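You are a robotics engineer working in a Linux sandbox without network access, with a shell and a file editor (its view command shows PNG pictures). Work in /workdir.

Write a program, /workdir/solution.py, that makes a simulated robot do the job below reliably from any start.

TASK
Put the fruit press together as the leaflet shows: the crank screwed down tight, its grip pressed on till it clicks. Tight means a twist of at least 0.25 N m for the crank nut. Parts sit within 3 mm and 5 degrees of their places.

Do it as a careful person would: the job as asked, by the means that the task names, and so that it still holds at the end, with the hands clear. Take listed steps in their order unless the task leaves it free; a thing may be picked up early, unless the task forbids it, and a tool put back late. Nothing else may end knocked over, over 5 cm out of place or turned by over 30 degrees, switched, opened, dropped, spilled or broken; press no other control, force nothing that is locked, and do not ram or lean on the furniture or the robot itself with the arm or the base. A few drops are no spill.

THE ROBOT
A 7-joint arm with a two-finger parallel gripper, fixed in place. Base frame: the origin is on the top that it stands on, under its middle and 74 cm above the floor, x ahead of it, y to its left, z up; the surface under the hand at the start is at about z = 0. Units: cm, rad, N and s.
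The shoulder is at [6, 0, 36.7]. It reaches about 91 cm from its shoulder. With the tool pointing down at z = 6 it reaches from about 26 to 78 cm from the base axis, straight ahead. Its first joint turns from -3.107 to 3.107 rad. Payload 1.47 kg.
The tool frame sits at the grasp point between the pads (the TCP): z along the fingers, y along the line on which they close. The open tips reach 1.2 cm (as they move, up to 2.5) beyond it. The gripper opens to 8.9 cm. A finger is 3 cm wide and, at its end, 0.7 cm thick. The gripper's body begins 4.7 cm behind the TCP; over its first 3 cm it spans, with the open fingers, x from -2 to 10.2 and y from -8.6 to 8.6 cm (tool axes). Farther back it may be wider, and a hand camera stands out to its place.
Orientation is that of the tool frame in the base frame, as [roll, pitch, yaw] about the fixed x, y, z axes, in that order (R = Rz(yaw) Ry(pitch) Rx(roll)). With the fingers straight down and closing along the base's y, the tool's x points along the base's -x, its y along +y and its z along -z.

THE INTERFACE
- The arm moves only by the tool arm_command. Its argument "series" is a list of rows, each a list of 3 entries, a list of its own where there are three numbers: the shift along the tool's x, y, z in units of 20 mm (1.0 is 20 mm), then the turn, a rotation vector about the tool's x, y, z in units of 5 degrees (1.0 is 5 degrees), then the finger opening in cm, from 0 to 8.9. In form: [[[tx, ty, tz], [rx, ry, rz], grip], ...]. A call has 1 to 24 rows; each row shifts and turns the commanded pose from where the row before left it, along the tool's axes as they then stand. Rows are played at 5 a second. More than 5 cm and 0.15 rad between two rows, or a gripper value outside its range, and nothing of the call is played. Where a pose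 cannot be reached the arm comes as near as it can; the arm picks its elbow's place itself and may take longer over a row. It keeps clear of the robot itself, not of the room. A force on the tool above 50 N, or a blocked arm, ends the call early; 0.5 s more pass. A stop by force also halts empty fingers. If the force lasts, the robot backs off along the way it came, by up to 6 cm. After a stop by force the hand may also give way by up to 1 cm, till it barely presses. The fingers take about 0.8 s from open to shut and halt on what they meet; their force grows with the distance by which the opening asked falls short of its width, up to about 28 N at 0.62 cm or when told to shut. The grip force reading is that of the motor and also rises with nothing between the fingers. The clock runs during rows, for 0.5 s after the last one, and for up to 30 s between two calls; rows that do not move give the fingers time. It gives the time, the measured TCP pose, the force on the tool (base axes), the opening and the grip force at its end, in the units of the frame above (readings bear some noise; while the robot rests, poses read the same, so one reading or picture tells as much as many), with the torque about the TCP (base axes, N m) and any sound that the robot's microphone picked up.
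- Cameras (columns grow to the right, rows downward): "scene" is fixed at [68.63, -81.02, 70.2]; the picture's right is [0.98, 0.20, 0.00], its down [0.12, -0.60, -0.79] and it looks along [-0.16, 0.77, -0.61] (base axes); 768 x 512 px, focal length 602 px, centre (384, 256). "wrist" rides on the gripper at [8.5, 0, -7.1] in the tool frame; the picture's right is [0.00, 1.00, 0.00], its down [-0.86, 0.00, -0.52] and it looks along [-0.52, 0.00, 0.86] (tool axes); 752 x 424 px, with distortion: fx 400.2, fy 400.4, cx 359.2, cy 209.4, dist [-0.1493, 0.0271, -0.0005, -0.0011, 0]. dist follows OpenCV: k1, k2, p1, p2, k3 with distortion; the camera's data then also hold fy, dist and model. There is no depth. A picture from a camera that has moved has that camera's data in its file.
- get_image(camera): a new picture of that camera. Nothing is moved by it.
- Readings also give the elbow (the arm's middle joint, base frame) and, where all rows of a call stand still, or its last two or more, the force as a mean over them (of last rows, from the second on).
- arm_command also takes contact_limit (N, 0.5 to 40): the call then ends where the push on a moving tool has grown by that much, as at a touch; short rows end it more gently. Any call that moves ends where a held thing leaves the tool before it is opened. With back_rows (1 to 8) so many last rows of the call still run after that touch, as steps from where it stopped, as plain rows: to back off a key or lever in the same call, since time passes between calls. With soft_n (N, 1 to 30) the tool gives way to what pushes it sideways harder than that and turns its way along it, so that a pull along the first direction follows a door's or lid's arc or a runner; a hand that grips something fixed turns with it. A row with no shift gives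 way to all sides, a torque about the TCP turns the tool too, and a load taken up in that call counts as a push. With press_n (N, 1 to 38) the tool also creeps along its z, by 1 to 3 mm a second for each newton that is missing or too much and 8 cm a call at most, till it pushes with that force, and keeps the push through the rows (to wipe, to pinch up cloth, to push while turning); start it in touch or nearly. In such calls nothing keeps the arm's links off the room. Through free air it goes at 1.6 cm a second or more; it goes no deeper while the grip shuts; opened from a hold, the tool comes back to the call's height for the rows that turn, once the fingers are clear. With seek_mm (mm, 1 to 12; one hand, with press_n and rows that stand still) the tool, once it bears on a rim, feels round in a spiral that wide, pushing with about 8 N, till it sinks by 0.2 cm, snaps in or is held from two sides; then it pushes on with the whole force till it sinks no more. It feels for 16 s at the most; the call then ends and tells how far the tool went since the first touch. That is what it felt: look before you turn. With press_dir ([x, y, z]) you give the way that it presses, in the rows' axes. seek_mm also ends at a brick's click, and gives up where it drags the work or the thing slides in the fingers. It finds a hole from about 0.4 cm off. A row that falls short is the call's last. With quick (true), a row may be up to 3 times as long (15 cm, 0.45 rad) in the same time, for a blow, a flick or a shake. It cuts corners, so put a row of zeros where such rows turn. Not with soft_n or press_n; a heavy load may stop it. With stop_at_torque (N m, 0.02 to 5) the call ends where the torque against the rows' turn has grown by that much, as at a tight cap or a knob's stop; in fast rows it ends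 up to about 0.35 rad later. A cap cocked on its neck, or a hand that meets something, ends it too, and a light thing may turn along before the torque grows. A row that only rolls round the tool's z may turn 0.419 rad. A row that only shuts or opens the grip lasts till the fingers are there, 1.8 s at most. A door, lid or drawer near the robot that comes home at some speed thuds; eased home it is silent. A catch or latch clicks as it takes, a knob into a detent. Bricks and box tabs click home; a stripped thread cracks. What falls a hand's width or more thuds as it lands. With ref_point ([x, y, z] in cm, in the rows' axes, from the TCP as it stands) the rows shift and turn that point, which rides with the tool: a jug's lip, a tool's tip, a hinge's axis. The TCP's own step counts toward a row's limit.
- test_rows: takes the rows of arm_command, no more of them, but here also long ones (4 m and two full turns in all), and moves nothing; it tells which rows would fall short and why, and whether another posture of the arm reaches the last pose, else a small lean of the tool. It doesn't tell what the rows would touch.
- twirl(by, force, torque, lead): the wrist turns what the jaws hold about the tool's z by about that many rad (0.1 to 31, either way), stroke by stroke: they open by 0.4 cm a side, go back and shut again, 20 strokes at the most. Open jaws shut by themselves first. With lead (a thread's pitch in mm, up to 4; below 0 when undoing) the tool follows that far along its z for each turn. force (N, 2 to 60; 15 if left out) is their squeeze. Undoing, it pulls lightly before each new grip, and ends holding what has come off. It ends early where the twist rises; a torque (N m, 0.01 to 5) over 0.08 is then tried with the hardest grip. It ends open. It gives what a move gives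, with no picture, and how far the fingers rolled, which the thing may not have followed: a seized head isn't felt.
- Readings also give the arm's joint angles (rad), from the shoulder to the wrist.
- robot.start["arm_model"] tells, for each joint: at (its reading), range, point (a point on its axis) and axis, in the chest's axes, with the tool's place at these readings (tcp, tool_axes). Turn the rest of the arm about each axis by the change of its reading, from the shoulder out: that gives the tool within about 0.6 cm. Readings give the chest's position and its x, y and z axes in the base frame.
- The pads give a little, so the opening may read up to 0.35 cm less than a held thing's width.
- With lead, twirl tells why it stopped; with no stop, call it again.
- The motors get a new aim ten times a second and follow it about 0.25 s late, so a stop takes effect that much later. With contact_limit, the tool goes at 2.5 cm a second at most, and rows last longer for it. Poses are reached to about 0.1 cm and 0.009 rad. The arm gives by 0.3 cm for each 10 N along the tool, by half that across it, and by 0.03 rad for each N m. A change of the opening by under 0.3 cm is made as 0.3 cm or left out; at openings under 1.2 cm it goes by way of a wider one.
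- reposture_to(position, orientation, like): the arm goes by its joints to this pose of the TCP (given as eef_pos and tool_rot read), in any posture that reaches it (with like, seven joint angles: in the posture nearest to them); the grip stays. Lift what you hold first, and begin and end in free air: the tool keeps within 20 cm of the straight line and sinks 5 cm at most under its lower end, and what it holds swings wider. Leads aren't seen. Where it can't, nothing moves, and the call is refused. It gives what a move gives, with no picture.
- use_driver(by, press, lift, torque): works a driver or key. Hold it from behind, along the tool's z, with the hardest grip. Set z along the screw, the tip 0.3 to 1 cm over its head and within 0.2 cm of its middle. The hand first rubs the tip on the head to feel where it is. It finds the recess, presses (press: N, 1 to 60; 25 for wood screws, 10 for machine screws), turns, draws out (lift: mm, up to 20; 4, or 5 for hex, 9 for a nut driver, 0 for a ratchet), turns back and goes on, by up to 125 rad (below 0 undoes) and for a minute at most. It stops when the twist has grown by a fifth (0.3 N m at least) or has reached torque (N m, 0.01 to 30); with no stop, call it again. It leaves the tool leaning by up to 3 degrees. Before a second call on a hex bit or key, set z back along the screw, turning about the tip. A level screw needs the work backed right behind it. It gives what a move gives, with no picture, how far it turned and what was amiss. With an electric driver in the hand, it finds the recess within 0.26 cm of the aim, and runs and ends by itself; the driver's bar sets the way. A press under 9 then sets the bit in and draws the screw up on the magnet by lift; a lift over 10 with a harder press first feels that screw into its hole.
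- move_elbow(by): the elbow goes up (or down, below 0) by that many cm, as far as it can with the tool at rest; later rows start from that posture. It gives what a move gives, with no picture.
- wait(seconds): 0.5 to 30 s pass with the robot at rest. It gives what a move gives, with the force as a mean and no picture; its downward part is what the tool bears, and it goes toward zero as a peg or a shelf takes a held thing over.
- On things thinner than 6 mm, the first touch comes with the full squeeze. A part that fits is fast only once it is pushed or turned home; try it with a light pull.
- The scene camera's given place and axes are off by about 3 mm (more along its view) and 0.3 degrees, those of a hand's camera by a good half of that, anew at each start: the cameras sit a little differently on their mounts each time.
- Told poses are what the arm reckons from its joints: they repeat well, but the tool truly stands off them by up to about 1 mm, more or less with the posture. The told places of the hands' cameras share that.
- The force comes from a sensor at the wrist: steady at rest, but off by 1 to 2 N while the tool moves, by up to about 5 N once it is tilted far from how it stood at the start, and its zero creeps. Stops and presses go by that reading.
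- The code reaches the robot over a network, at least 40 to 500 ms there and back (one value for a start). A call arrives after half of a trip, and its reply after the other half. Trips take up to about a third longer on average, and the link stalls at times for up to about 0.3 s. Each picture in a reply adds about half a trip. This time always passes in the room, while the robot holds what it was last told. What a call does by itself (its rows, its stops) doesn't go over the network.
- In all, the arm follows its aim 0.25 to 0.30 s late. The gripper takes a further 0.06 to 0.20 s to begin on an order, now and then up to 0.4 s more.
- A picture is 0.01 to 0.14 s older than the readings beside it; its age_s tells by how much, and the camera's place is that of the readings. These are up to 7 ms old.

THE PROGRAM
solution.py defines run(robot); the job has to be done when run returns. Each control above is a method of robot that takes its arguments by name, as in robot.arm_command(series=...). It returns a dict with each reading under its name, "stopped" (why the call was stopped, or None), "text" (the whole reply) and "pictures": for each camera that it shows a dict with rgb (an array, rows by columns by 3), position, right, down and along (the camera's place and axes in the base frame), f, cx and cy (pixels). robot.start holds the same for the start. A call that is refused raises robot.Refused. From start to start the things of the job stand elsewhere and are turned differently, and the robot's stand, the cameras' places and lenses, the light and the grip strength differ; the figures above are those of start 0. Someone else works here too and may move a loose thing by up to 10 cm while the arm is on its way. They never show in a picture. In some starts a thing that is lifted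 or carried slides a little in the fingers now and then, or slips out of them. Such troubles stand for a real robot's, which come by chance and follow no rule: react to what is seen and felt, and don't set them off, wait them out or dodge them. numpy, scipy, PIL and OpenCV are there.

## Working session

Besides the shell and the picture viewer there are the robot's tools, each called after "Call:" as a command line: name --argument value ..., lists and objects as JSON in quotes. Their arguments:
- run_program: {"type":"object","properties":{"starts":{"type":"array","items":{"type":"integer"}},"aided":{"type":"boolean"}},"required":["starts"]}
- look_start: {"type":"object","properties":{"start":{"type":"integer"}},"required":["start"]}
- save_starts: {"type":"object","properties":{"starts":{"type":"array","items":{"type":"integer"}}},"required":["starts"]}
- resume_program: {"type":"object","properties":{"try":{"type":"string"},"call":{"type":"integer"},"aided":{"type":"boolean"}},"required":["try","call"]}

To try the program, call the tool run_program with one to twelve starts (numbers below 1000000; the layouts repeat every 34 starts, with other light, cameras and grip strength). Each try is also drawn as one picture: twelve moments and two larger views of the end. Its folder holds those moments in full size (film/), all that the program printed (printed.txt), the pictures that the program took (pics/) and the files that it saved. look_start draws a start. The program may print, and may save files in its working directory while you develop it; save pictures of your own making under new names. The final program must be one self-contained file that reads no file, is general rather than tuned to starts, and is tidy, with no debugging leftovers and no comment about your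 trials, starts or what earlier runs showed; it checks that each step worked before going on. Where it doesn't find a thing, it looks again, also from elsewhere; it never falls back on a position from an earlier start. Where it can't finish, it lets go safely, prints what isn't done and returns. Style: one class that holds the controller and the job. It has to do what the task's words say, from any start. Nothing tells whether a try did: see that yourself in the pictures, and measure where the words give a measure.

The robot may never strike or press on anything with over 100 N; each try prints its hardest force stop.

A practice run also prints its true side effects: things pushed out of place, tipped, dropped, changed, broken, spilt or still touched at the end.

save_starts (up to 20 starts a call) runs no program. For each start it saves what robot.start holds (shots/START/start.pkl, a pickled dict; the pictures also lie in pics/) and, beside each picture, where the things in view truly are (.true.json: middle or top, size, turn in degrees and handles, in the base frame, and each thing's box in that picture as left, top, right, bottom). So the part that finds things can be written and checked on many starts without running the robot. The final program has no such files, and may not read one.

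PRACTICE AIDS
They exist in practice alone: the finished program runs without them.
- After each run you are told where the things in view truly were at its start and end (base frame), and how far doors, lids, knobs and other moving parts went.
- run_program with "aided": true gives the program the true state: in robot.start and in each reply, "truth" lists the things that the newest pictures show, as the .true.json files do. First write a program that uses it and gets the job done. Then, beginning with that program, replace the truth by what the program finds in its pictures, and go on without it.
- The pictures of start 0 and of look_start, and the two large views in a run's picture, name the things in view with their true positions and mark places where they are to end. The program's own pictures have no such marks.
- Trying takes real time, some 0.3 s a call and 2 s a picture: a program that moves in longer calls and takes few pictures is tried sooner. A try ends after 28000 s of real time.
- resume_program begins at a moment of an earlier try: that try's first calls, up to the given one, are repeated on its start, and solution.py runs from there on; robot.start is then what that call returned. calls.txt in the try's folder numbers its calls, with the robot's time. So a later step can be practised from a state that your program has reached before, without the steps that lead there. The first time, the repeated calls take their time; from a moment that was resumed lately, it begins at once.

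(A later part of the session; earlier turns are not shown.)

Call:
run_program --starts '[136,137,138,139,140,141,142,166]'

```text
start 136: the program ran to its end; ended at 7209 s after 4865 calls; force stops 0; side effects: fp grip on the floor; picture: runs/041_start136/film.png
truly, at the start (base frame, cm): oak stave middle [24.8, 50.0, 0.5], turned 177.0 degrees; oak stave middle [19.4, 35.4, 1.9], turned 139.0 degrees; oak stave middle [28.8, 23.7, 3.5], turned -135.0 degrees; oak stave middle [32.9, 20.2, 1.9], turned -134.0 degrees; oak stave middle [32.1, 20.4, 3.3], turned 168.0 degrees; oak stave middle [26.1, 27.1, 3.3], turned -159.0 degrees; oak stave middle [25.7, 15.6, 1.9], turned -114.0 degrees; oak stave middle [42.0, 18.1, 1.9], turned 131.0 degrees; slotted ring middle [52.6, -22.9, 2.0], turned -173.0 degrees; pressing plunger middle [76.9, -23.9, 7.0], turned -109.0 degrees; spacer block middle [61.2, -35.0, 2.9], turned -76.0 degrees; thrust washer middle [26.7, 7.2, 1.8], turned 158.0 degrees; crank nut middle [69.3, -12.6, 2.7], turned 47.0 degrees; crank grip middle [17.6, 13.1, 2.6], turned 149.0 degrees; press pan middle [41.5, -0.9, 11.1], turned -45.0 degrees; fruit press board middle [44.2, 1.8, 1.6], turned -45.0 degrees
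truly, at the end (base frame, cm): oak stave middle [42.3, -5.6, 10.2], turned 0.0 degrees; oak stave middle [46.2, -3.9, 10.2], turned 45.0 degrees; oak stave middle [38.5, -3.9, 10.2], turned 135.0 degrees; oak stave middle [47.8, -0.1, 10.2], turned 90.0 degrees; oak stave middle [46.2, 3.8, 10.2], turned 135.0 degrees; oak stave middle [36.9, -0.1, 10.2], turned 90.0 degrees; oak stave middle [38.5, 3.8, 10.2], turned -135.0 degrees; slotted ring middle [42.4, 0.0, 14.5], turned -90.0 degrees; pressing plunger middle [42.4, -0.1, 10.4], turned 179.0 degrees; spacer block middle [42.4, -0.1, 17.5], turned -42.0 degrees; thrust washer middle [42.4, -0.1, 19.4], turned -69.0 degrees; crank nut middle [40.6, -0.7, 22.0], turned -160.0 degrees; glazed planter middle [8.5, 72.1, 8.5], turned -45.0 degrees
Not done: the grip, checking that the crank is still tight, the last look over all parts

start 137: the program ran to its end; ended at 1749 s after 1054 calls; force stops 0; side effects: none; picture: runs/041_start137/film.png
truly, at the start (base frame, cm): oak stave middle [28.9, 30.4, 3.6], turned -41.0 degrees; oak stave middle [29.1, 17.9, 3.6], turned 140.0 degrees; oak stave middle [25.9, 39.8, 1.9], turned -112.0 degrees; oak stave middle [19.9, 38.7, 5.3], turned -128.0 degrees; oak stave middle [13.4, 29.8, 1.9], turned 135.0 degrees; oak stave middle [22.6, 31.0, 1.9], turned -126.0 degrees; oak stave middle [38.3, 14.2, 1.9], turned 35.0 degrees; oak stave middle [53.4, 18.2, 5.3], turned 46.0 degrees; slotted ring middle [54.5, -18.4, 2.0], turned -45.0 degrees; pressing plunger middle [76.9, -21.0, 7.0], turned 22.0 degrees; spacer block middle [63.9, -26.3, 2.9], turned 51.0 degrees; thrust washer middle [15.8, 8.6, 1.8], turned -32.0 degrees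; crank nut middle [60.7, -9.0, 2.7], turned 126.0 degrees; crank grip middle [29.2, 9.3, 2.6], turned 154.0 degrees; press pan middle [41.5, -0.9, 11.1], turned -45.0 degrees; fruit press board middle [44.2, 1.8, 1.6], turned -45.0 degrees
truly, at the end (base frame, cm): oak stave middle [47.9, -0.1, 10.2], turned 90.0 degrees; oak stave middle [46.3, -3.9, 10.2], turned -135.0 degrees; oak stave middle [38.5, -3.9, 10.2], turned 135.0 degrees; oak stave middle [42.4, 5.5, 10.2], turned 180.0 degrees; oak stave middle [36.9, 0.0, 10.2], turned 90.0 degrees; oak stave middle [42.4, -5.5, 10.2], turned 0.0 degrees; oak stave middle [38.5, 3.8, 10.2], turned -135.0 degrees; oak stave middle [46.3, 3.8, 10.2], turned -45.0 degrees; slotted ring middle [42.4, -0.1, 14.5], turned -90.0 degrees; pressing plunger middle [42.4, -0.1, 10.4], turned -45.0 degrees; spacer block middle [42.4, -0.1, 17.5], turned 81.0 degrees; thrust washer middle [42.5, 0.0, 19.4], turned -172.0 degrees; crank nut middle [43.7, -1.4, 22.0], turned -45.0 degrees; crank grip middle [46.8, -4.4, 24.4], turned 131.0 degrees; press pan middle [41.5, -0.9, 11.1], turned -45.0 degrees; fruit press board middle [44.2, 1.8, 1.6], turned -45.0 degrees
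The press is put together.

start 138: the program ran to its end; ended at 1720 s after 1000 calls; force stops 1, the hardest at 50 N; side effects: none; picture: runs/041_start138/film.png
truly, at the start (base frame, cm): oak stave middle [22.3, 26.1, 4.6], turned 138.0 degrees; oak stave middle [28.0, 41.9, 5.3], turned 139.0 degrees; oak stave middle [32.7, 20.5, 1.9], turned -130.0 degrees; oak stave middle [36.4, 32.7, 1.8], turned -105.0 degrees; oak stave middle [33.2, 9.1, 1.9], turned 109.0 degrees; oak stave middle [20.8, 25.4, 3.6], turned -44.0 degrees; oak stave middle [33.1, 37.4, 1.5], turned -109.0 degrees; oak stave middle [56.7, 18.4, 5.3], turned 19.0 degrees; slotted ring middle [52.0, -16.1, 2.0], turned -46.0 degrees; pressing plunger middle [83.1, -22.1, 6.6], turned 142.0 degrees; spacer block middle [61.4, -33.1, 2.9], turned -119.0 degrees; thrust washer middle [25.4, 4.6, 1.8], turned -29.0 degrees; crank nut middle [62.7, -5.2, 2.7], turned -62.0 degrees; crank grip middle [17.7, 14.7, 2.6], turned 119.0 degrees; press pan middle [41.5, -0.9, 11.1], turned -45.0 degrees; fruit press board middle [44.2, 1.8, 1.6], turned -45.0 degrees
truly, at the end (base frame, cm): oak stave middle [46.3, 3.9, 10.2], turned -45.0 degrees; oak stave middle [46.3, -3.9, 10.2], turned 46.0 degrees; oak stave middle [42.4, -5.5, 10.2], turned 0.0 degrees; oak stave middle [37.0, 0.0, 10.2], turned -90.0 degrees; oak stave middle [38.5, 4.0, 10.2], turned 45.0 degrees; oak stave middle [47.9, 0.0, 10.2], turned 90.0 degrees; oak stave middle [38.6, -3.9, 10.2], turned 135.0 degrees; oak stave middle [42.4, 5.5, 10.2], turned -180.0 degrees; slotted ring middle [42.5, 0.1, 14.5], turned 0.0 degrees; pressing plunger middle [42.5, 0.0, 10.4], turned -111.0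 degrees; spacer block middle [42.5, 0.0, 17.5], turned -106.0 degrees; thrust washer middle [42.4, 0.0, 19.4], turned 171.0 degrees; crank nut middle [43.7, -1.3, 22.0], turned -46.0 degrees; crank grip middle [46.8, -4.4, 24.4], turned 149.0 degrees; press pan middle [41.5, -0.9, 11.1], turned -45.0 degrees; fruit press board middle [44.2, 1.8, 1.6], turned -45.0 degrees
The press is put together.

start 139: the program ran to its end; ended at 1790 s after 1101 calls; force stops 0; side effects: none; picture: runs/041_start139/film.png
truly, at the start (base frame, cm): oak stave middle [42.0, 53.2, 1.6], turned -18.0 degrees; oak stave middle [29.8, 28.7, 1.9], turned -174.0 degrees; oak stave middle [34.1, 51.9, 1.9], turned 93.0 degrees; oak stave middle [27.7, 45.6, 1.9], turned -166.0 degrees; oak stave middle [30.8, 39.7, 6.7], turned 29.0 degrees; oak stave middle [39.9, 36.6, 1.9], turned -177.0 degrees; oak stave middle [48.4, 40.0, 1.9], turned -166.0 degrees; oak stave middle [52.8, 32.0, 5.3], turned -107.0 degrees; slotted ring middle [22.9, -8.5, 2.0], turned 96.0 degrees; pressing plunger middle [35.5, -27.2, 7.0], turned -52.0 degrees; spacer block middle [21.5, -23.4, 2.9], turned 25.0 degrees; thrust washer middle [23.6, 33.4, 1.8], turned 136.0 degrees; crank nut middle [45.2, 2.3, 2.7], turned -116.0 degrees; crank grip middle [23.6, 27.9, 2.6], turned 114.0 degrees; press pan middle [28.7, 10.0, 11.1], turned -90.0 degrees; fruit press board middle [32.5, 10.0, 1.6], turned -90.0 degrees
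truly, at the end (base frame, cm): oak stave middle [33.8, 13.9, 10.2], turned -45.0 degrees; oak stave middle [24.4, 10.0, 10.2], turned -90.0 degrees; oak stave middle [30.0, 15.5, 10.2], turned -180.0 degrees; oak stave middle [35.4, 10.0, 10.2], turned 90.0 degrees; oak stave middle [30.0, 4.5, 10.2], turned 180.0 degrees; oak stave middle [26.1, 13.9, 10.2], turned 45.0 degrees; oak stave middle [26.0, 6.1, 10.2], turned -45.0 degrees; oak stave middle [33.8, 6.1, 10.2], turned 45.0 degrees; slotted ring middle [29.9, 10.1, 14.5], turned 180.0 degrees; pressing plunger middle [30.1, 10.0, 10.4], turned 51.0 degrees; spacer block middle [29.9, 10.0, 17.5], turned 119.0 degrees; thrust washer middle [29.9, 10.1, 19.4], turned 6.0 degrees; crank nut middle [31.8, 10.4, 22.0], turned 13.0 degrees; crank grip middle [36.0, 11.4, 24.4], turned -63.0 degrees; press pan middle [28.7, 10.0, 11.1], turned -90.0 degrees; fruit press board middle [32.5, 10.0, 1.6], turned -90.0 degrees
The press is put together.

start 140: the program ran to its end; ended at 3149 s after 1476 calls; force stops 0; side effects: none; picture: runs/041_start140/film.png
truly, at the start (base frame, cm): oak stave middle [45.4, 4.5, 3.5], turned -35.0 degrees; oak stave middle [39.6, 9.8, 1.9], turned 157.0 degrees; oak stave middle [47.8, 0.6, 1.9], turned 173.0 degrees; oak stave middle [53.4, -10.4, 0.5], turned 54.0 degrees; oak stave middle [24.8, -11.1, 1.9], turned -81.0 degrees; oak stave middle [34.4, -9.7, 3.6], turned 116.0 degrees; oak stave middle [31.5, 10.8, 1.9], turned 101.0 degrees; oak stave middle [46.4, -32.1, 1.9], turned 162.0 degrees; slotted ring middle [17.7, -53.5, 2.0], turned -105.0 degrees; pressing plunger middle [42.4, -66.0, 7.0], turned -70.0 degrees; spacer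 block middle [22.1, -68.4, 2.9], turned -121.0 degrees; thrust washer middle [22.2, -15.6, 1.8], turned 122.0 degrees; crank nut middle [41.9, -53.0, 2.7], turned 172.0 degrees; crank grip middle [14.1, -13.6, 2.1], turned -179.0 degrees; press pan middle [28.7, -30.0, 11.1], turned -90.0 degrees; fruit press board middle [32.5, -30.0, 1.6], turned -90.0 degrees
truly, at the end (base frame, cm): oak stave middle [33.9, -26.2, 10.2], turned -45.0 degrees; oak stave middle [30.0, -24.6, 10.2], turned 180.0 degrees; oak stave middle [26.1, -33.9, 10.2], turned -45.0 degrees; oak stave middle [24.5, -30.0, 10.2], turned -90.0 degrees; oak stave middle [26.1, -26.1, 10.2], turned 45.0 degrees; oak stave middle [35.5, -30.1, 10.2], turned -90.0 degrees; oak stave middle [33.9, -33.9, 10.2], turned -136.0 degrees; oak stave middle [30.0, -35.5, 10.2], turned 180.0 degrees; slotted ring middle [30.0, -30.0, 14.5], turned -90.0 degrees; pressing plunger middle [29.9, -30.0, 10.4], turned -151.0 degrees; spacer block middle [30.0, -30.0, 17.5], turned -130.0 degrees; thrust washer middle [30.0, -29.9, 19.4], turned -144.0 degrees; crank nut middle [30.2, -31.9, 22.0], turned -82.0 degrees; crank grip middle [9.0, -12.8, 2.1], turned 177.0 degrees; press pan middle [28.7, -30.0, 11.1], turned -90.0 degrees
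Not done: the grip, checking that the crank is still tight, the last look over all parts

start 141: the program ran to its end; ended at 1849 s after 1045 calls; force stops 0; side effects: none; picture: runs/041_start141/film.png
truly, at the start (base frame, cm): oak stave middle [40.2, 0.2, 6.7], turned 25.0 degrees; oak stave middle [29.8, -9.7, 1.9], turned 168.0 degrees; oak stave middle [37.6, -5.9, 1.9], turned 178.0 degrees; oak stave middle [28.5, -22.3, 1.9], turned 155.0 degrees; oak stave middle [54.9, -2.2, 0.5], turned 93.0 degrees; oak stave middle [38.3, 6.3, 1.9], turned -89.0 degrees; oak stave middle [47.2, 4.4, 1.9], turned -156.0 degrees; oak stave middle [47.8, -16.8, 1.9], turned 167.0 degrees; slotted ring middle [25.5, -56.5, 2.0], turned -90.0 degrees; pressing plunger middle [44.1, -72.0, 7.0], turned -90.0 degrees; spacer block middle [20.1, -68.0, 2.9], turned 17.0 degrees; thrust washer middle [19.9, -11.2, 1.8], turned 1.0 degrees; crank nut middle [37.5, -58.6, 2.7], turned 97.0 degrees; crank grip middle [19.2, -21.0, 2.6], turned -124.0 degrees; press pan middle [28.7, -35.0, 11.1], turned -90.0 degrees; fruit press board middle [32.5, -35.0, 1.6], turned -90.0 degrees
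truly, at the end (base frame, cm): oak stave middle [34.0, -31.1, 10.2], turned -45.0 degrees; oak stave middle [30.1, -29.5, 10.2], turned 180.0 degrees; oak stave middle [26.2, -38.9, 10.2], turned 135.0 degrees; oak stave middle [30.0, -40.5, 10.2], turned 180.0 degrees; oak stave middle [33.9, -38.9, 10.2], turned 46.0 degrees; oak stave middle [35.5, -35.0, 10.2], turned 90.0 degrees; oak stave middle [26.2, -31.1, 10.2], turned -135.0 degrees; oak stave middle [24.6, -35.0, 10.2], turned 90.0 degrees; slotted ring middle [30.1, -35.0, 14.5], turned -90.0 degrees; pressing plunger middle [30.1, -35.0, 10.4], turned -158.0 degrees; spacer block middle [30.0, -35.1, 17.5], turned 45.0 degrees; thrust washer middle [30.0, -34.9, 19.4], turned -144.0 degrees; crank nut middle [30.4, -36.9, 22.0], turned -78.0 degrees; crank grip middle [31.3, -41.1, 24.4], turned 18.0 degrees; press pan middle [28.7, -35.0, 11.1], turned -90.0 degrees; fruit press board middle [32.5, -35.0, 1.6], turned -90.0 degrees
The press is put together.

start 142: the program ran to its end; ended at 1946 s after 1003 calls; force stops 0; side effects: none; picture: runs/041_start142/film.png
truly, at the start (base frame, cm): oak stave middle [67.1, 25.1, 2.9], turned 133.0 degrees; oak stave middle [78.8, 24.3, 2.0], turned -66.0 degrees; oak stave middle [72.5, 19.7, 1.9], turned -48.0 degrees; oak stave middle [56.7, 14.6, 1.9], turned 129.0 degrees; oak stave middle [66.5, 24.2, 1.9], turned 148.0 degrees; oak stave middle [77.7, 16.1, 3.6], turned 143.0 degrees; oak stave middle [73.2, 7.4, 6.7], turned -168.0 degrees; oak stave middle [68.9, -3.6, 5.3], turned 45.0 degrees; slotted ring middle [24.0, -12.0, 2.0], turned -135.0 degrees; pressing plunger middle [22.6, -28.9, 7.0], turned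 -48.0 degrees; spacer block middle [11.4, -16.2, 2.9], turned 17.0 degrees; thrust washer middle [37.5, 17.4, 0.4], turned -55.0 degrees; crank nut middle [32.6, -31.4, 2.7], turned 34.0 degrees; crank grip middle [46.5, 22.1, 2.6], turned 126.0 degrees
truly, at the end (base frame, cm): oak stave middle [36.9, 0.0, 10.2], turned -90.0 degrees; oak stave middle [47.8, -0.1, 10.2], turned -90.0 degrees; oak stave middle [46.2, 3.9, 10.2], turned -45.0 degrees; oak stave middle [38.5, 3.9, 10.2], turned -135.0 degrees; oak stave middle [42.4, 5.4, 10.2], turned 180.0 degrees; oak stave middle [46.2, -3.9, 10.2], turned 45.0 degrees; oak stave middle [38.4, -3.9, 10.2], turned -45.0 degrees; oak stave middle [42.3, -5.5, 10.2], turned -180.0 degrees; slotted ring middle [42.3, 0.0, 14.5], turned -135.0 degrees; pressing plunger middle [42.3, 0.0, 10.4], turned 25.0 degrees; spacer block middle [42.3, 0.0, 17.5], turned -174.0 degrees; thrust washer middle [42.3, 0.0, 19.4], turned -88.0 degrees; crank nut middle [40.5, 0.3, 22.0], turned 169.0 degrees; crank grip middle [36.3, 1.2, 24.4], turned 106.0 degrees; press pan middle [41.4, 0.9, 11.1], turned -135.0 degrees; fruit press board middle [44.2, -1.8, 1.6], turned -135.0 degrees
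The press is put together.

start 166: the program ran to its end; ended at 2057 s after 1193 calls; force stops 0; side effects: none; picture: runs/041_start166/film.png
truly, at the start (base frame, cm): oak stave middle [36.3, 64.8, 3.4], turned -95.0 degrees; oak stave middle [31.2, 71.3, 6.7], turned 24.0 degrees; oak stave middle [46.1, 70.8, 1.9], turned -123.0 degrees; oak stave middle [30.1, 64.3, 1.9], turned -170.0 degrees; oak stave middle [48.0, 59.6, 1.9], turned -7.0 degrees; oak stave middle [37.8, 42.8, 1.9], turned 103.0 degrees; oak stave middle [29.1, 47.2, 1.9], turned -170.0 degrees; oak stave middle [50.0, 40.6, 5.3], turned -108.0 degrees; slotted ring middle [25.5, 8.5, 2.0], turned -90.0 degrees; pressing plunger middle [35.0, -9.0, 7.0], turned -139.0 degrees; spacer block middle [21.4, -9.8, 2.9], turned -34.0 degrees; thrust washer middle [17.7, 51.1, 1.8], turned -126.0 degrees; crank nut middle [45.0, 19.3, 2.7], turned 76.0 degrees; crank grip middle [25.2, 56.8, 2.6], turned 134.0 degrees; press pan middle [28.7, 30.0, 11.1], turned -90.0 degrees; fruit press leaflet middle [59.8, 2.3, 13.3], turned -90.0 degrees
truly, at the end (base frame, cm): oak stave middle [34.0, 33.9, 10.2], turned -45.0 degrees; oak stave middle [30.1, 24.5, 10.2], turned 0.0 degrees; oak stave middle [30.1, 35.5, 10.2], turned 180.0 degrees; oak stave middle [26.3, 33.9, 10.2], turned -135.0 degrees; oak stave middle [24.6, 30.1, 10.2], turned 90.0 degrees; oak stave middle [35.6, 30.0, 10.2], turned 90.0 degrees; oak stave middle [26.2, 26.2, 10.2], turned -45.0 degrees; oak stave middle [34.0, 26.1, 10.2], turned 46.0 degrees; slotted ring middle [30.1, 30.0, 14.5], turned -135.0 degrees; pressing plunger middle [30.2, 30.1, 10.4], turned -62.0 degrees;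 spacer block middle [30.1, 30.1, 17.5], turned -148.0 degrees; thrust washer middle [30.1, 30.0, 19.4], turned -170.0 degrees; crank nut middle [31.9, 30.5, 22.0], turned 14.0 degrees; crank grip middle [36.1, 31.6, 24.4], turned 118.0 degrees; press pan middle [28.8, 30.0, 11.1], turned -90.0 degrees; fruit press board middle [32.5, 30.0, 1.6], turned -90.0 degrees
The press is put together.
```

View /workdir/runs/041_start136/film.png

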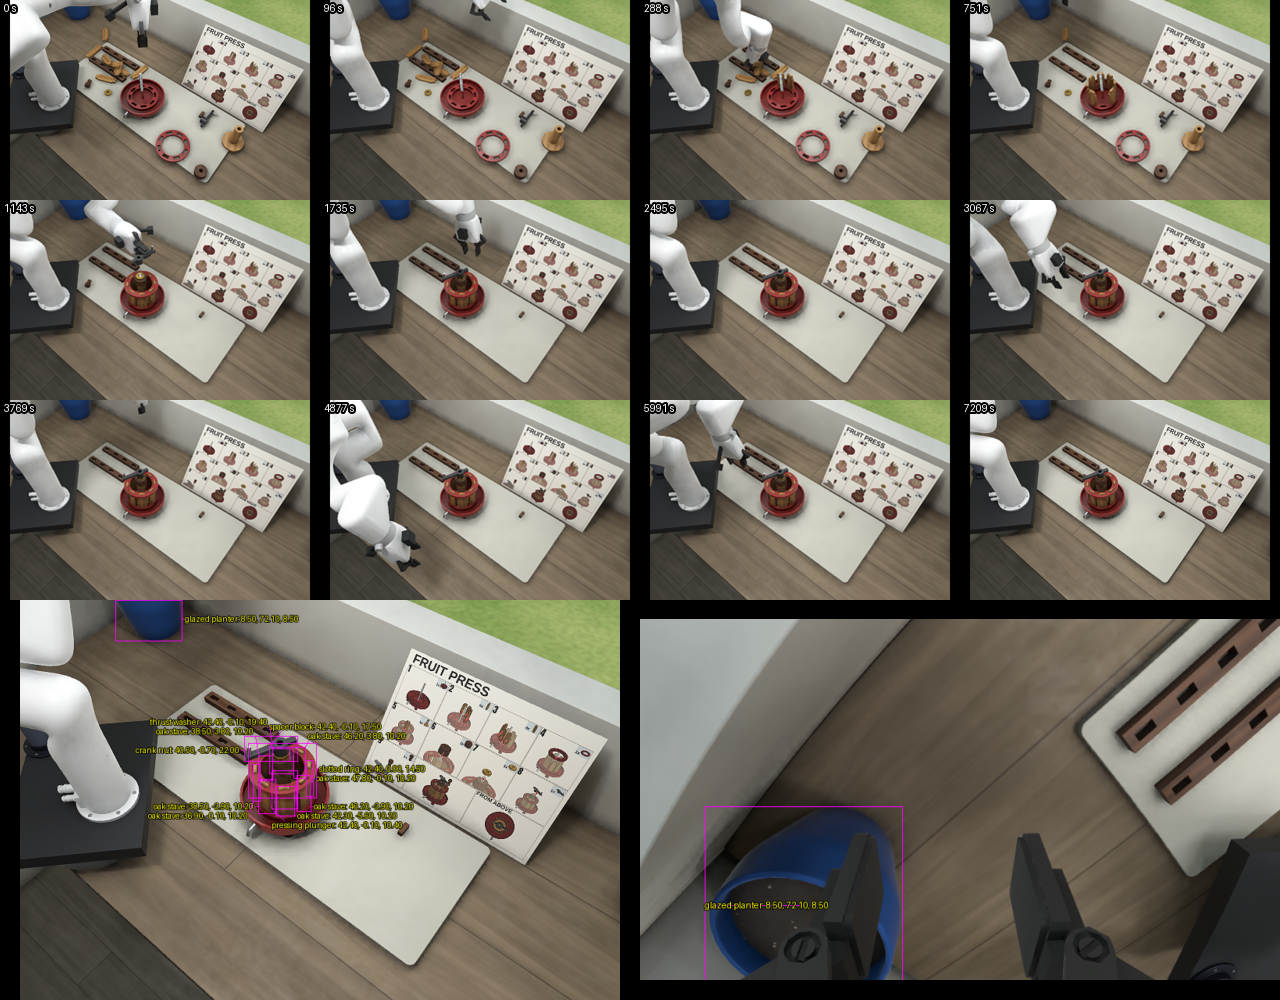

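View /workdir/runs/041_start140/film.png

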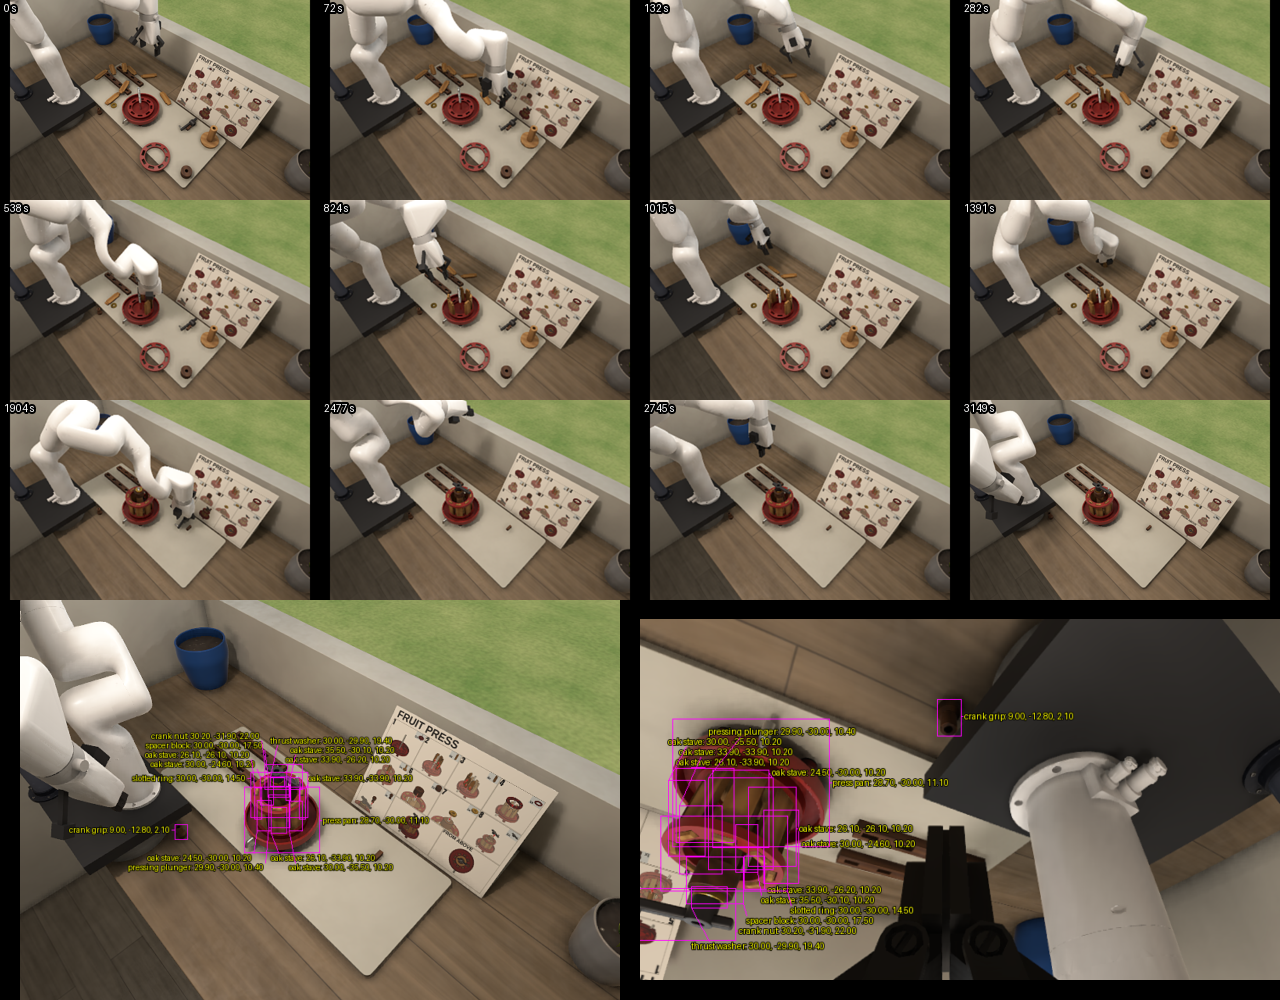

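```bash
cd /workdir; md5sum solution.py; for s in 136 140; do cat runs/041_start$s/printed.txt; head -5 runs/041_start$s/calls.txt | cut -c1-250; ls runs/041_start$s/pics | wc -l; done; cat src/72_crank.py src/80_build.py
```

```text
2addb9b2936a3394d877f9e064e6ff30  solution.py
Not done: the grip, checking that the crank is still tight, the last look over all parts
1 1.3 s arm_command
2 3.2 s reposture_to
3 5.3 s reposture_to
4 6.7 s reposture_to
5 6.8 s get_image
2334
Not done: the grip, checking that the crank is still tight, the last look over all parts
1 2.1 s arm_command
2 5.1 s reposture_to
3 6.8 s reposture_to
4 9.8 s reposture_to
5 11.9 s reposture_to
554
    # The crank

    def swing_about(self, place, angle, rise):
        """Turns the hand about an upright line."""
        shares = np.linspace(0, 1, 9)[1:]
        goals = pose(place) @ turned(angle * shares) @ pose(-place) @ self.aim
        return self.play(shifted(goals, rise * shares[:, None] * Z))

    def start_thread(self, seat, feel):
        """Sets the held nut on the spindle's top and turns it. Tells whether it then resists a light pull."""
        in_hand = self.held.in_hand
        self.line(self.hold_at(shifted(seat, 0.6 * Z)), 0.5)
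        before = self.aim
        self.swing_about(seat[:3, 3], STARTING_TURN, 0)
        self.rest()
        free, turn = self.force, difference(self.aim, before)[5]
        self.sink(seat, -0.5, 3.0, 0.08)
        if feel:
            self.rest(seek_mm=4, **self.downward(5))
        self.swing_about((self.aim @ in_hand)[:3, 3], -turn, 0 if feel else -0.1)
        self.shift((0.5 if feel else 0.38) * Z, 0.1)
        self.rest()
        caught = self.holding() and free[2] - self.force[2] > 4.5
        if caught:
            self.shift(-0.028 * (free[2] - self.force[2]) * Z)
        return caught and self.holding()

    def put_nut(self, seats, mouth):
        for attempt in range(4):
            visit = self.bring_over(self.pan @ seats, 0.8)
            if visit and self.start_thread(visit.seat, attempt > 0):
                nut = self.let_go(visit.opening)
                self.accept(nut, visit.frame)
                if self.measure_crank(nut, self.look(self.on_press(22), 24, 2)):
                    return True
                self.give_up(nut)
                break
        return False

    def measure_crank(self, nut, views):
        """Measures how far the nut is turned and how high it stands. Tells whether it is seen on the spindle."""
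        model = CRANK if self.part("grip") else PARTS["nut"].shape
        screens = screens_of(thing for thing in self.built if thing.kind not in ("nut", "grip"))
        frames = pose(self.on_press(nut.frame[2, 3])) @ around(120)
        hold = stiffness(np.array([0.1, 0.1, 0.2 if len(views) > 1 else 0.03]), np.array([0.003, 0.003, 0.3]))
        frames = [nut.frame, *frames[np.argsort(-edge_merit(model, frames, views, None, 0.25))[:4]]]
        frames = [fit(model, frame, views, None, (10, 8, 6, 4, 3, 2, 2), (frame, hold), screens) for frame in frames]
        scores = [np.average(found, weights=share + 1e-6)
                  for share, found in (support(model, frame, views, None, screens, 2.5).T for frame in frames)]
        if not views or max(scores) < 0.55:
            return False
        nut.frame = frames[np.argmax(np.array(scores) + 0.08 * np.eye(len(scores))[0])]
        if self.part("grip"):
            self.part("grip").frame = nut.frame @ GRIP_SEAT
        return True

    def over_hub(self, nut, rise):
        """The tool pose, a rise over the one at which the fingers stand on either side of the nut's hub."""
        return pose(nut.frame[:3, 3] + (0.6 + tip_reach(CRANK_OPENING) + rise) * Z,
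                    spin(np.arctan2(nut.frame[1, 0], nut.frame[0, 0]), 2) @ spin(np.pi, 0))

    def hover_over_crank(self, nut):
        self.get_clear()
        self.fingers(CRANK_OPENING)
        tools = self.over_hub(nut, 9) @ around(4)
        return any(self.go(tool) for tool in tools[np.argsort(unhandiness(tools))])

    def straddle(self, nut):
        """Winds the wrist back and lowers the fingers on either side of the hub. Tells whether they got down."""
        over = self.over_hub(nut, 2.8)
        turn = np.arctan2(*(self.aim[:3, :3].T @ over[:3, 0])[[1, 0]])
        least = JOINT_LOW[6] + 0.3 - self.joints[6]
        self.roll(least + (turn - least) % np.pi, 0.35)
        over = over if over[:3, 0] @ self.aim[:3, 0] > 0 else over @ turned(np.pi)
        return self.line(over, 1.0) and self.creep(shifted(over, -2.8 * Z), 4.0, 0.35) < 0.4

    def push_round(self, nut):
        """Pushes the crank round with loose fingers, as far as the wrist goes. Tells whether it met resistance."""
        before = self.joints[6]
        met = not self.roll(JOINT_HIGH[6] - 0.15 - before, 0.09, stop_at_torque=0.07)
        turn = max(self.joints[6] - before - CRANK_PLAY, 0)
        nut.frame = shifted(nut.frame, -PITCH * turn / (2 * np.pi) * Z) @ turned(-turn)
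        self.roll(-0.25, 0.1)
        return met

    def tighten(self, nut):
        """Grips the hub and turns it by small steps. The fingers slip round the hub till they bear on the bar, so the
        twist comes and goes at first. Tells whether it rose to tight, or stayed near that for long."""
        self.rest()
        free, before, twists, tight = self.moment[2], self.joints[6], np.zeros(1), False
        self.fingers(CRANK_OPENING - 1.5)
        while not tight and len(twists) < 60 and (len(twists) < 16 or twists[-12:].max() > 0.1):
            self.play([self.aim @ turned(0.03 if twists[-1] < 0.2 else 0.022)] * 3)
            twists = np.append(twists, self.moment[2] - free)
            tight = twists[-1] > TIGHT or (twists > 0.7 * TIGHT).sum() > 22
        nut.frame = nut.frame @ turned(before - self.joints[6])
        self.fingers(CRANK_OPENING)
        return tight

    def screw_down(self, met=False):
        """Runs the nut down the spindle and tightens it. Tells whether it is tight and is seen down on the washer."""
        nut, in_place = self.part("nut"), self.hover_over_crank(self.part("nut"))
        for _ in range(30):
            if not (in_place and self.measure_crank(nut, [self.snap()]) and self.straddle(nut)):
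                self.find_press()
                in_place = self.measure_crank(nut, self.look(self.on_press(21), 22, 2)) and self.hover_over_crank(nut)
                continue
            tight, met = (self.tighten(nut), False) if met else (False, self.push_round(nut))
            in_place = self.shift(2.8 * Z, 0.7, contact_limit=6)
            if tight:
                return (self.measure_crank(nut, self.look(self.on_press(21), 22, 2))
                        and abs(nut.frame[2, 3] - self.on_press(NUT_SEAT)[2]) < 0.25)
        return False

    def fit_nut(self):
        seats = pose(SPINDLE_TOP * Z) @ around(24)
        return (self.part("nut") or self.fit_part("nut", seats, 0.0, self.put_nut)) and self.screw_down()

    def put_grip(self, seats):
        """Stands the held grip on the crank's pin. It dabs about for the pin, since rubbing would turn the crank."""
        mouth = PIN_TOP - CRANK_BAR[2][1]
        visit = self.bring_over(seats, mouth + 0.8)
        for offset in DABS if visit else []:
            seat = shifted(visit.seat, offset)
            if self.holding():
                self.line(self.hold_at(shifted(seat, (mouth + 0.3) * Z)), 0.5)
            if not self.sink(seat, mouth - 0.8, 3.5, 0.08):
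                break
            if self.height_over(seat) < mouth - 0.4:
                if self.sink(seat, 0.1, 4.0, 0.12):
                    self.let_go(visit.opening)
                break
            self.shift(0.35 * Z)

    def fit_grip(self):
        """Puts the grip on the crank's pin and presses it home. Tells whether it clicked and is seen in its seat."""
        nut, self.clicked = self.part("nut"), False
        for _ in range(16):
            self.measure_crank(nut, self.look(apply(nut.frame, (PIN + 3 * Z)[None])[0], 21, 2))
            seats, grips = nut.frame @ GRIP_SEAT @ around(24), self.choose("grip")
            offset = grips[0].frame[:3, 3] - seats[0, :3, 3] if grips else None
            if grips and norm(offset[:2]) < 0.45 and abs(offset[2]) < 1.9:
                if self.clicked and self.sits(grips[0], seats[0]):
                    return self.accept(grips[0], seats[0])
                self.press_on(grips[0], apply(grips[0].frame, GRIP_HEIGHT * Z[None])[0], 38)
            elif self.fetch(grips, seats):
                self.put_grip(seats)
            self.put_aside()
        return False

    # The whole job

    def steps(self):
        return [("finding the press", self.find_workplace),
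                ("finding the parts", self.survey),
                ("the first four staves", lambda: self.fit_staves(PAN_SLOTS[:4])),
                ("the other four staves", lambda: self.fit_staves(PAN_SLOTS)),
                ("the ring", self.fit_ring),
                ("the plunger", lambda: self.fit_round_part("plunger", PAN_FLOOR, SPINDLE_TOP)),
                ("the spacer", lambda: self.fit_round_part("spacer", SPACER_SEAT, SPINDLE_TOP)),
                ("the washer", lambda: self.fit_round_part("washer", WASHER_SEAT, SPINDLE_TOP)),
                ("the crank nut", self.fit_nut),
                ("the grip", self.fit_grip),
                ("checking that the crank is still tight", lambda: self.screw_down(met=True)),
                ("the last look over all parts", self.review)]

    def attempt(self, step):
        """Runs a step, and runs it again if a call in it is refused or a calculation breaks down."""
        for _ in range(4):
            try:
                self.put_aside()
                return step()
            except (self.robot.Refused, ArithmeticError, LookupError, ValueError, AttributeError, TypeError) as error:
                print("Starting the step again after:", repr(error))
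                self.aim = self.tool
        return False

    def build(self):
        """Does the steps in their order, up to the first that fails, and leaves the hand empty and clear."""
        steps = self.steps()
        while steps and self.attempt(steps[0][1]):
            steps.pop(0)
        self.attempt(self.step_back)
        print("Not done: " + ", ".join(name for name, _ in steps) if steps else "The press is put together.")

    def step_back(self):
        if self.board is not None:
            self.get_clear()
            self.shift(min(max(40 - self.tool[2, 3], 0), 8) * Z, contact_limit=10)
```

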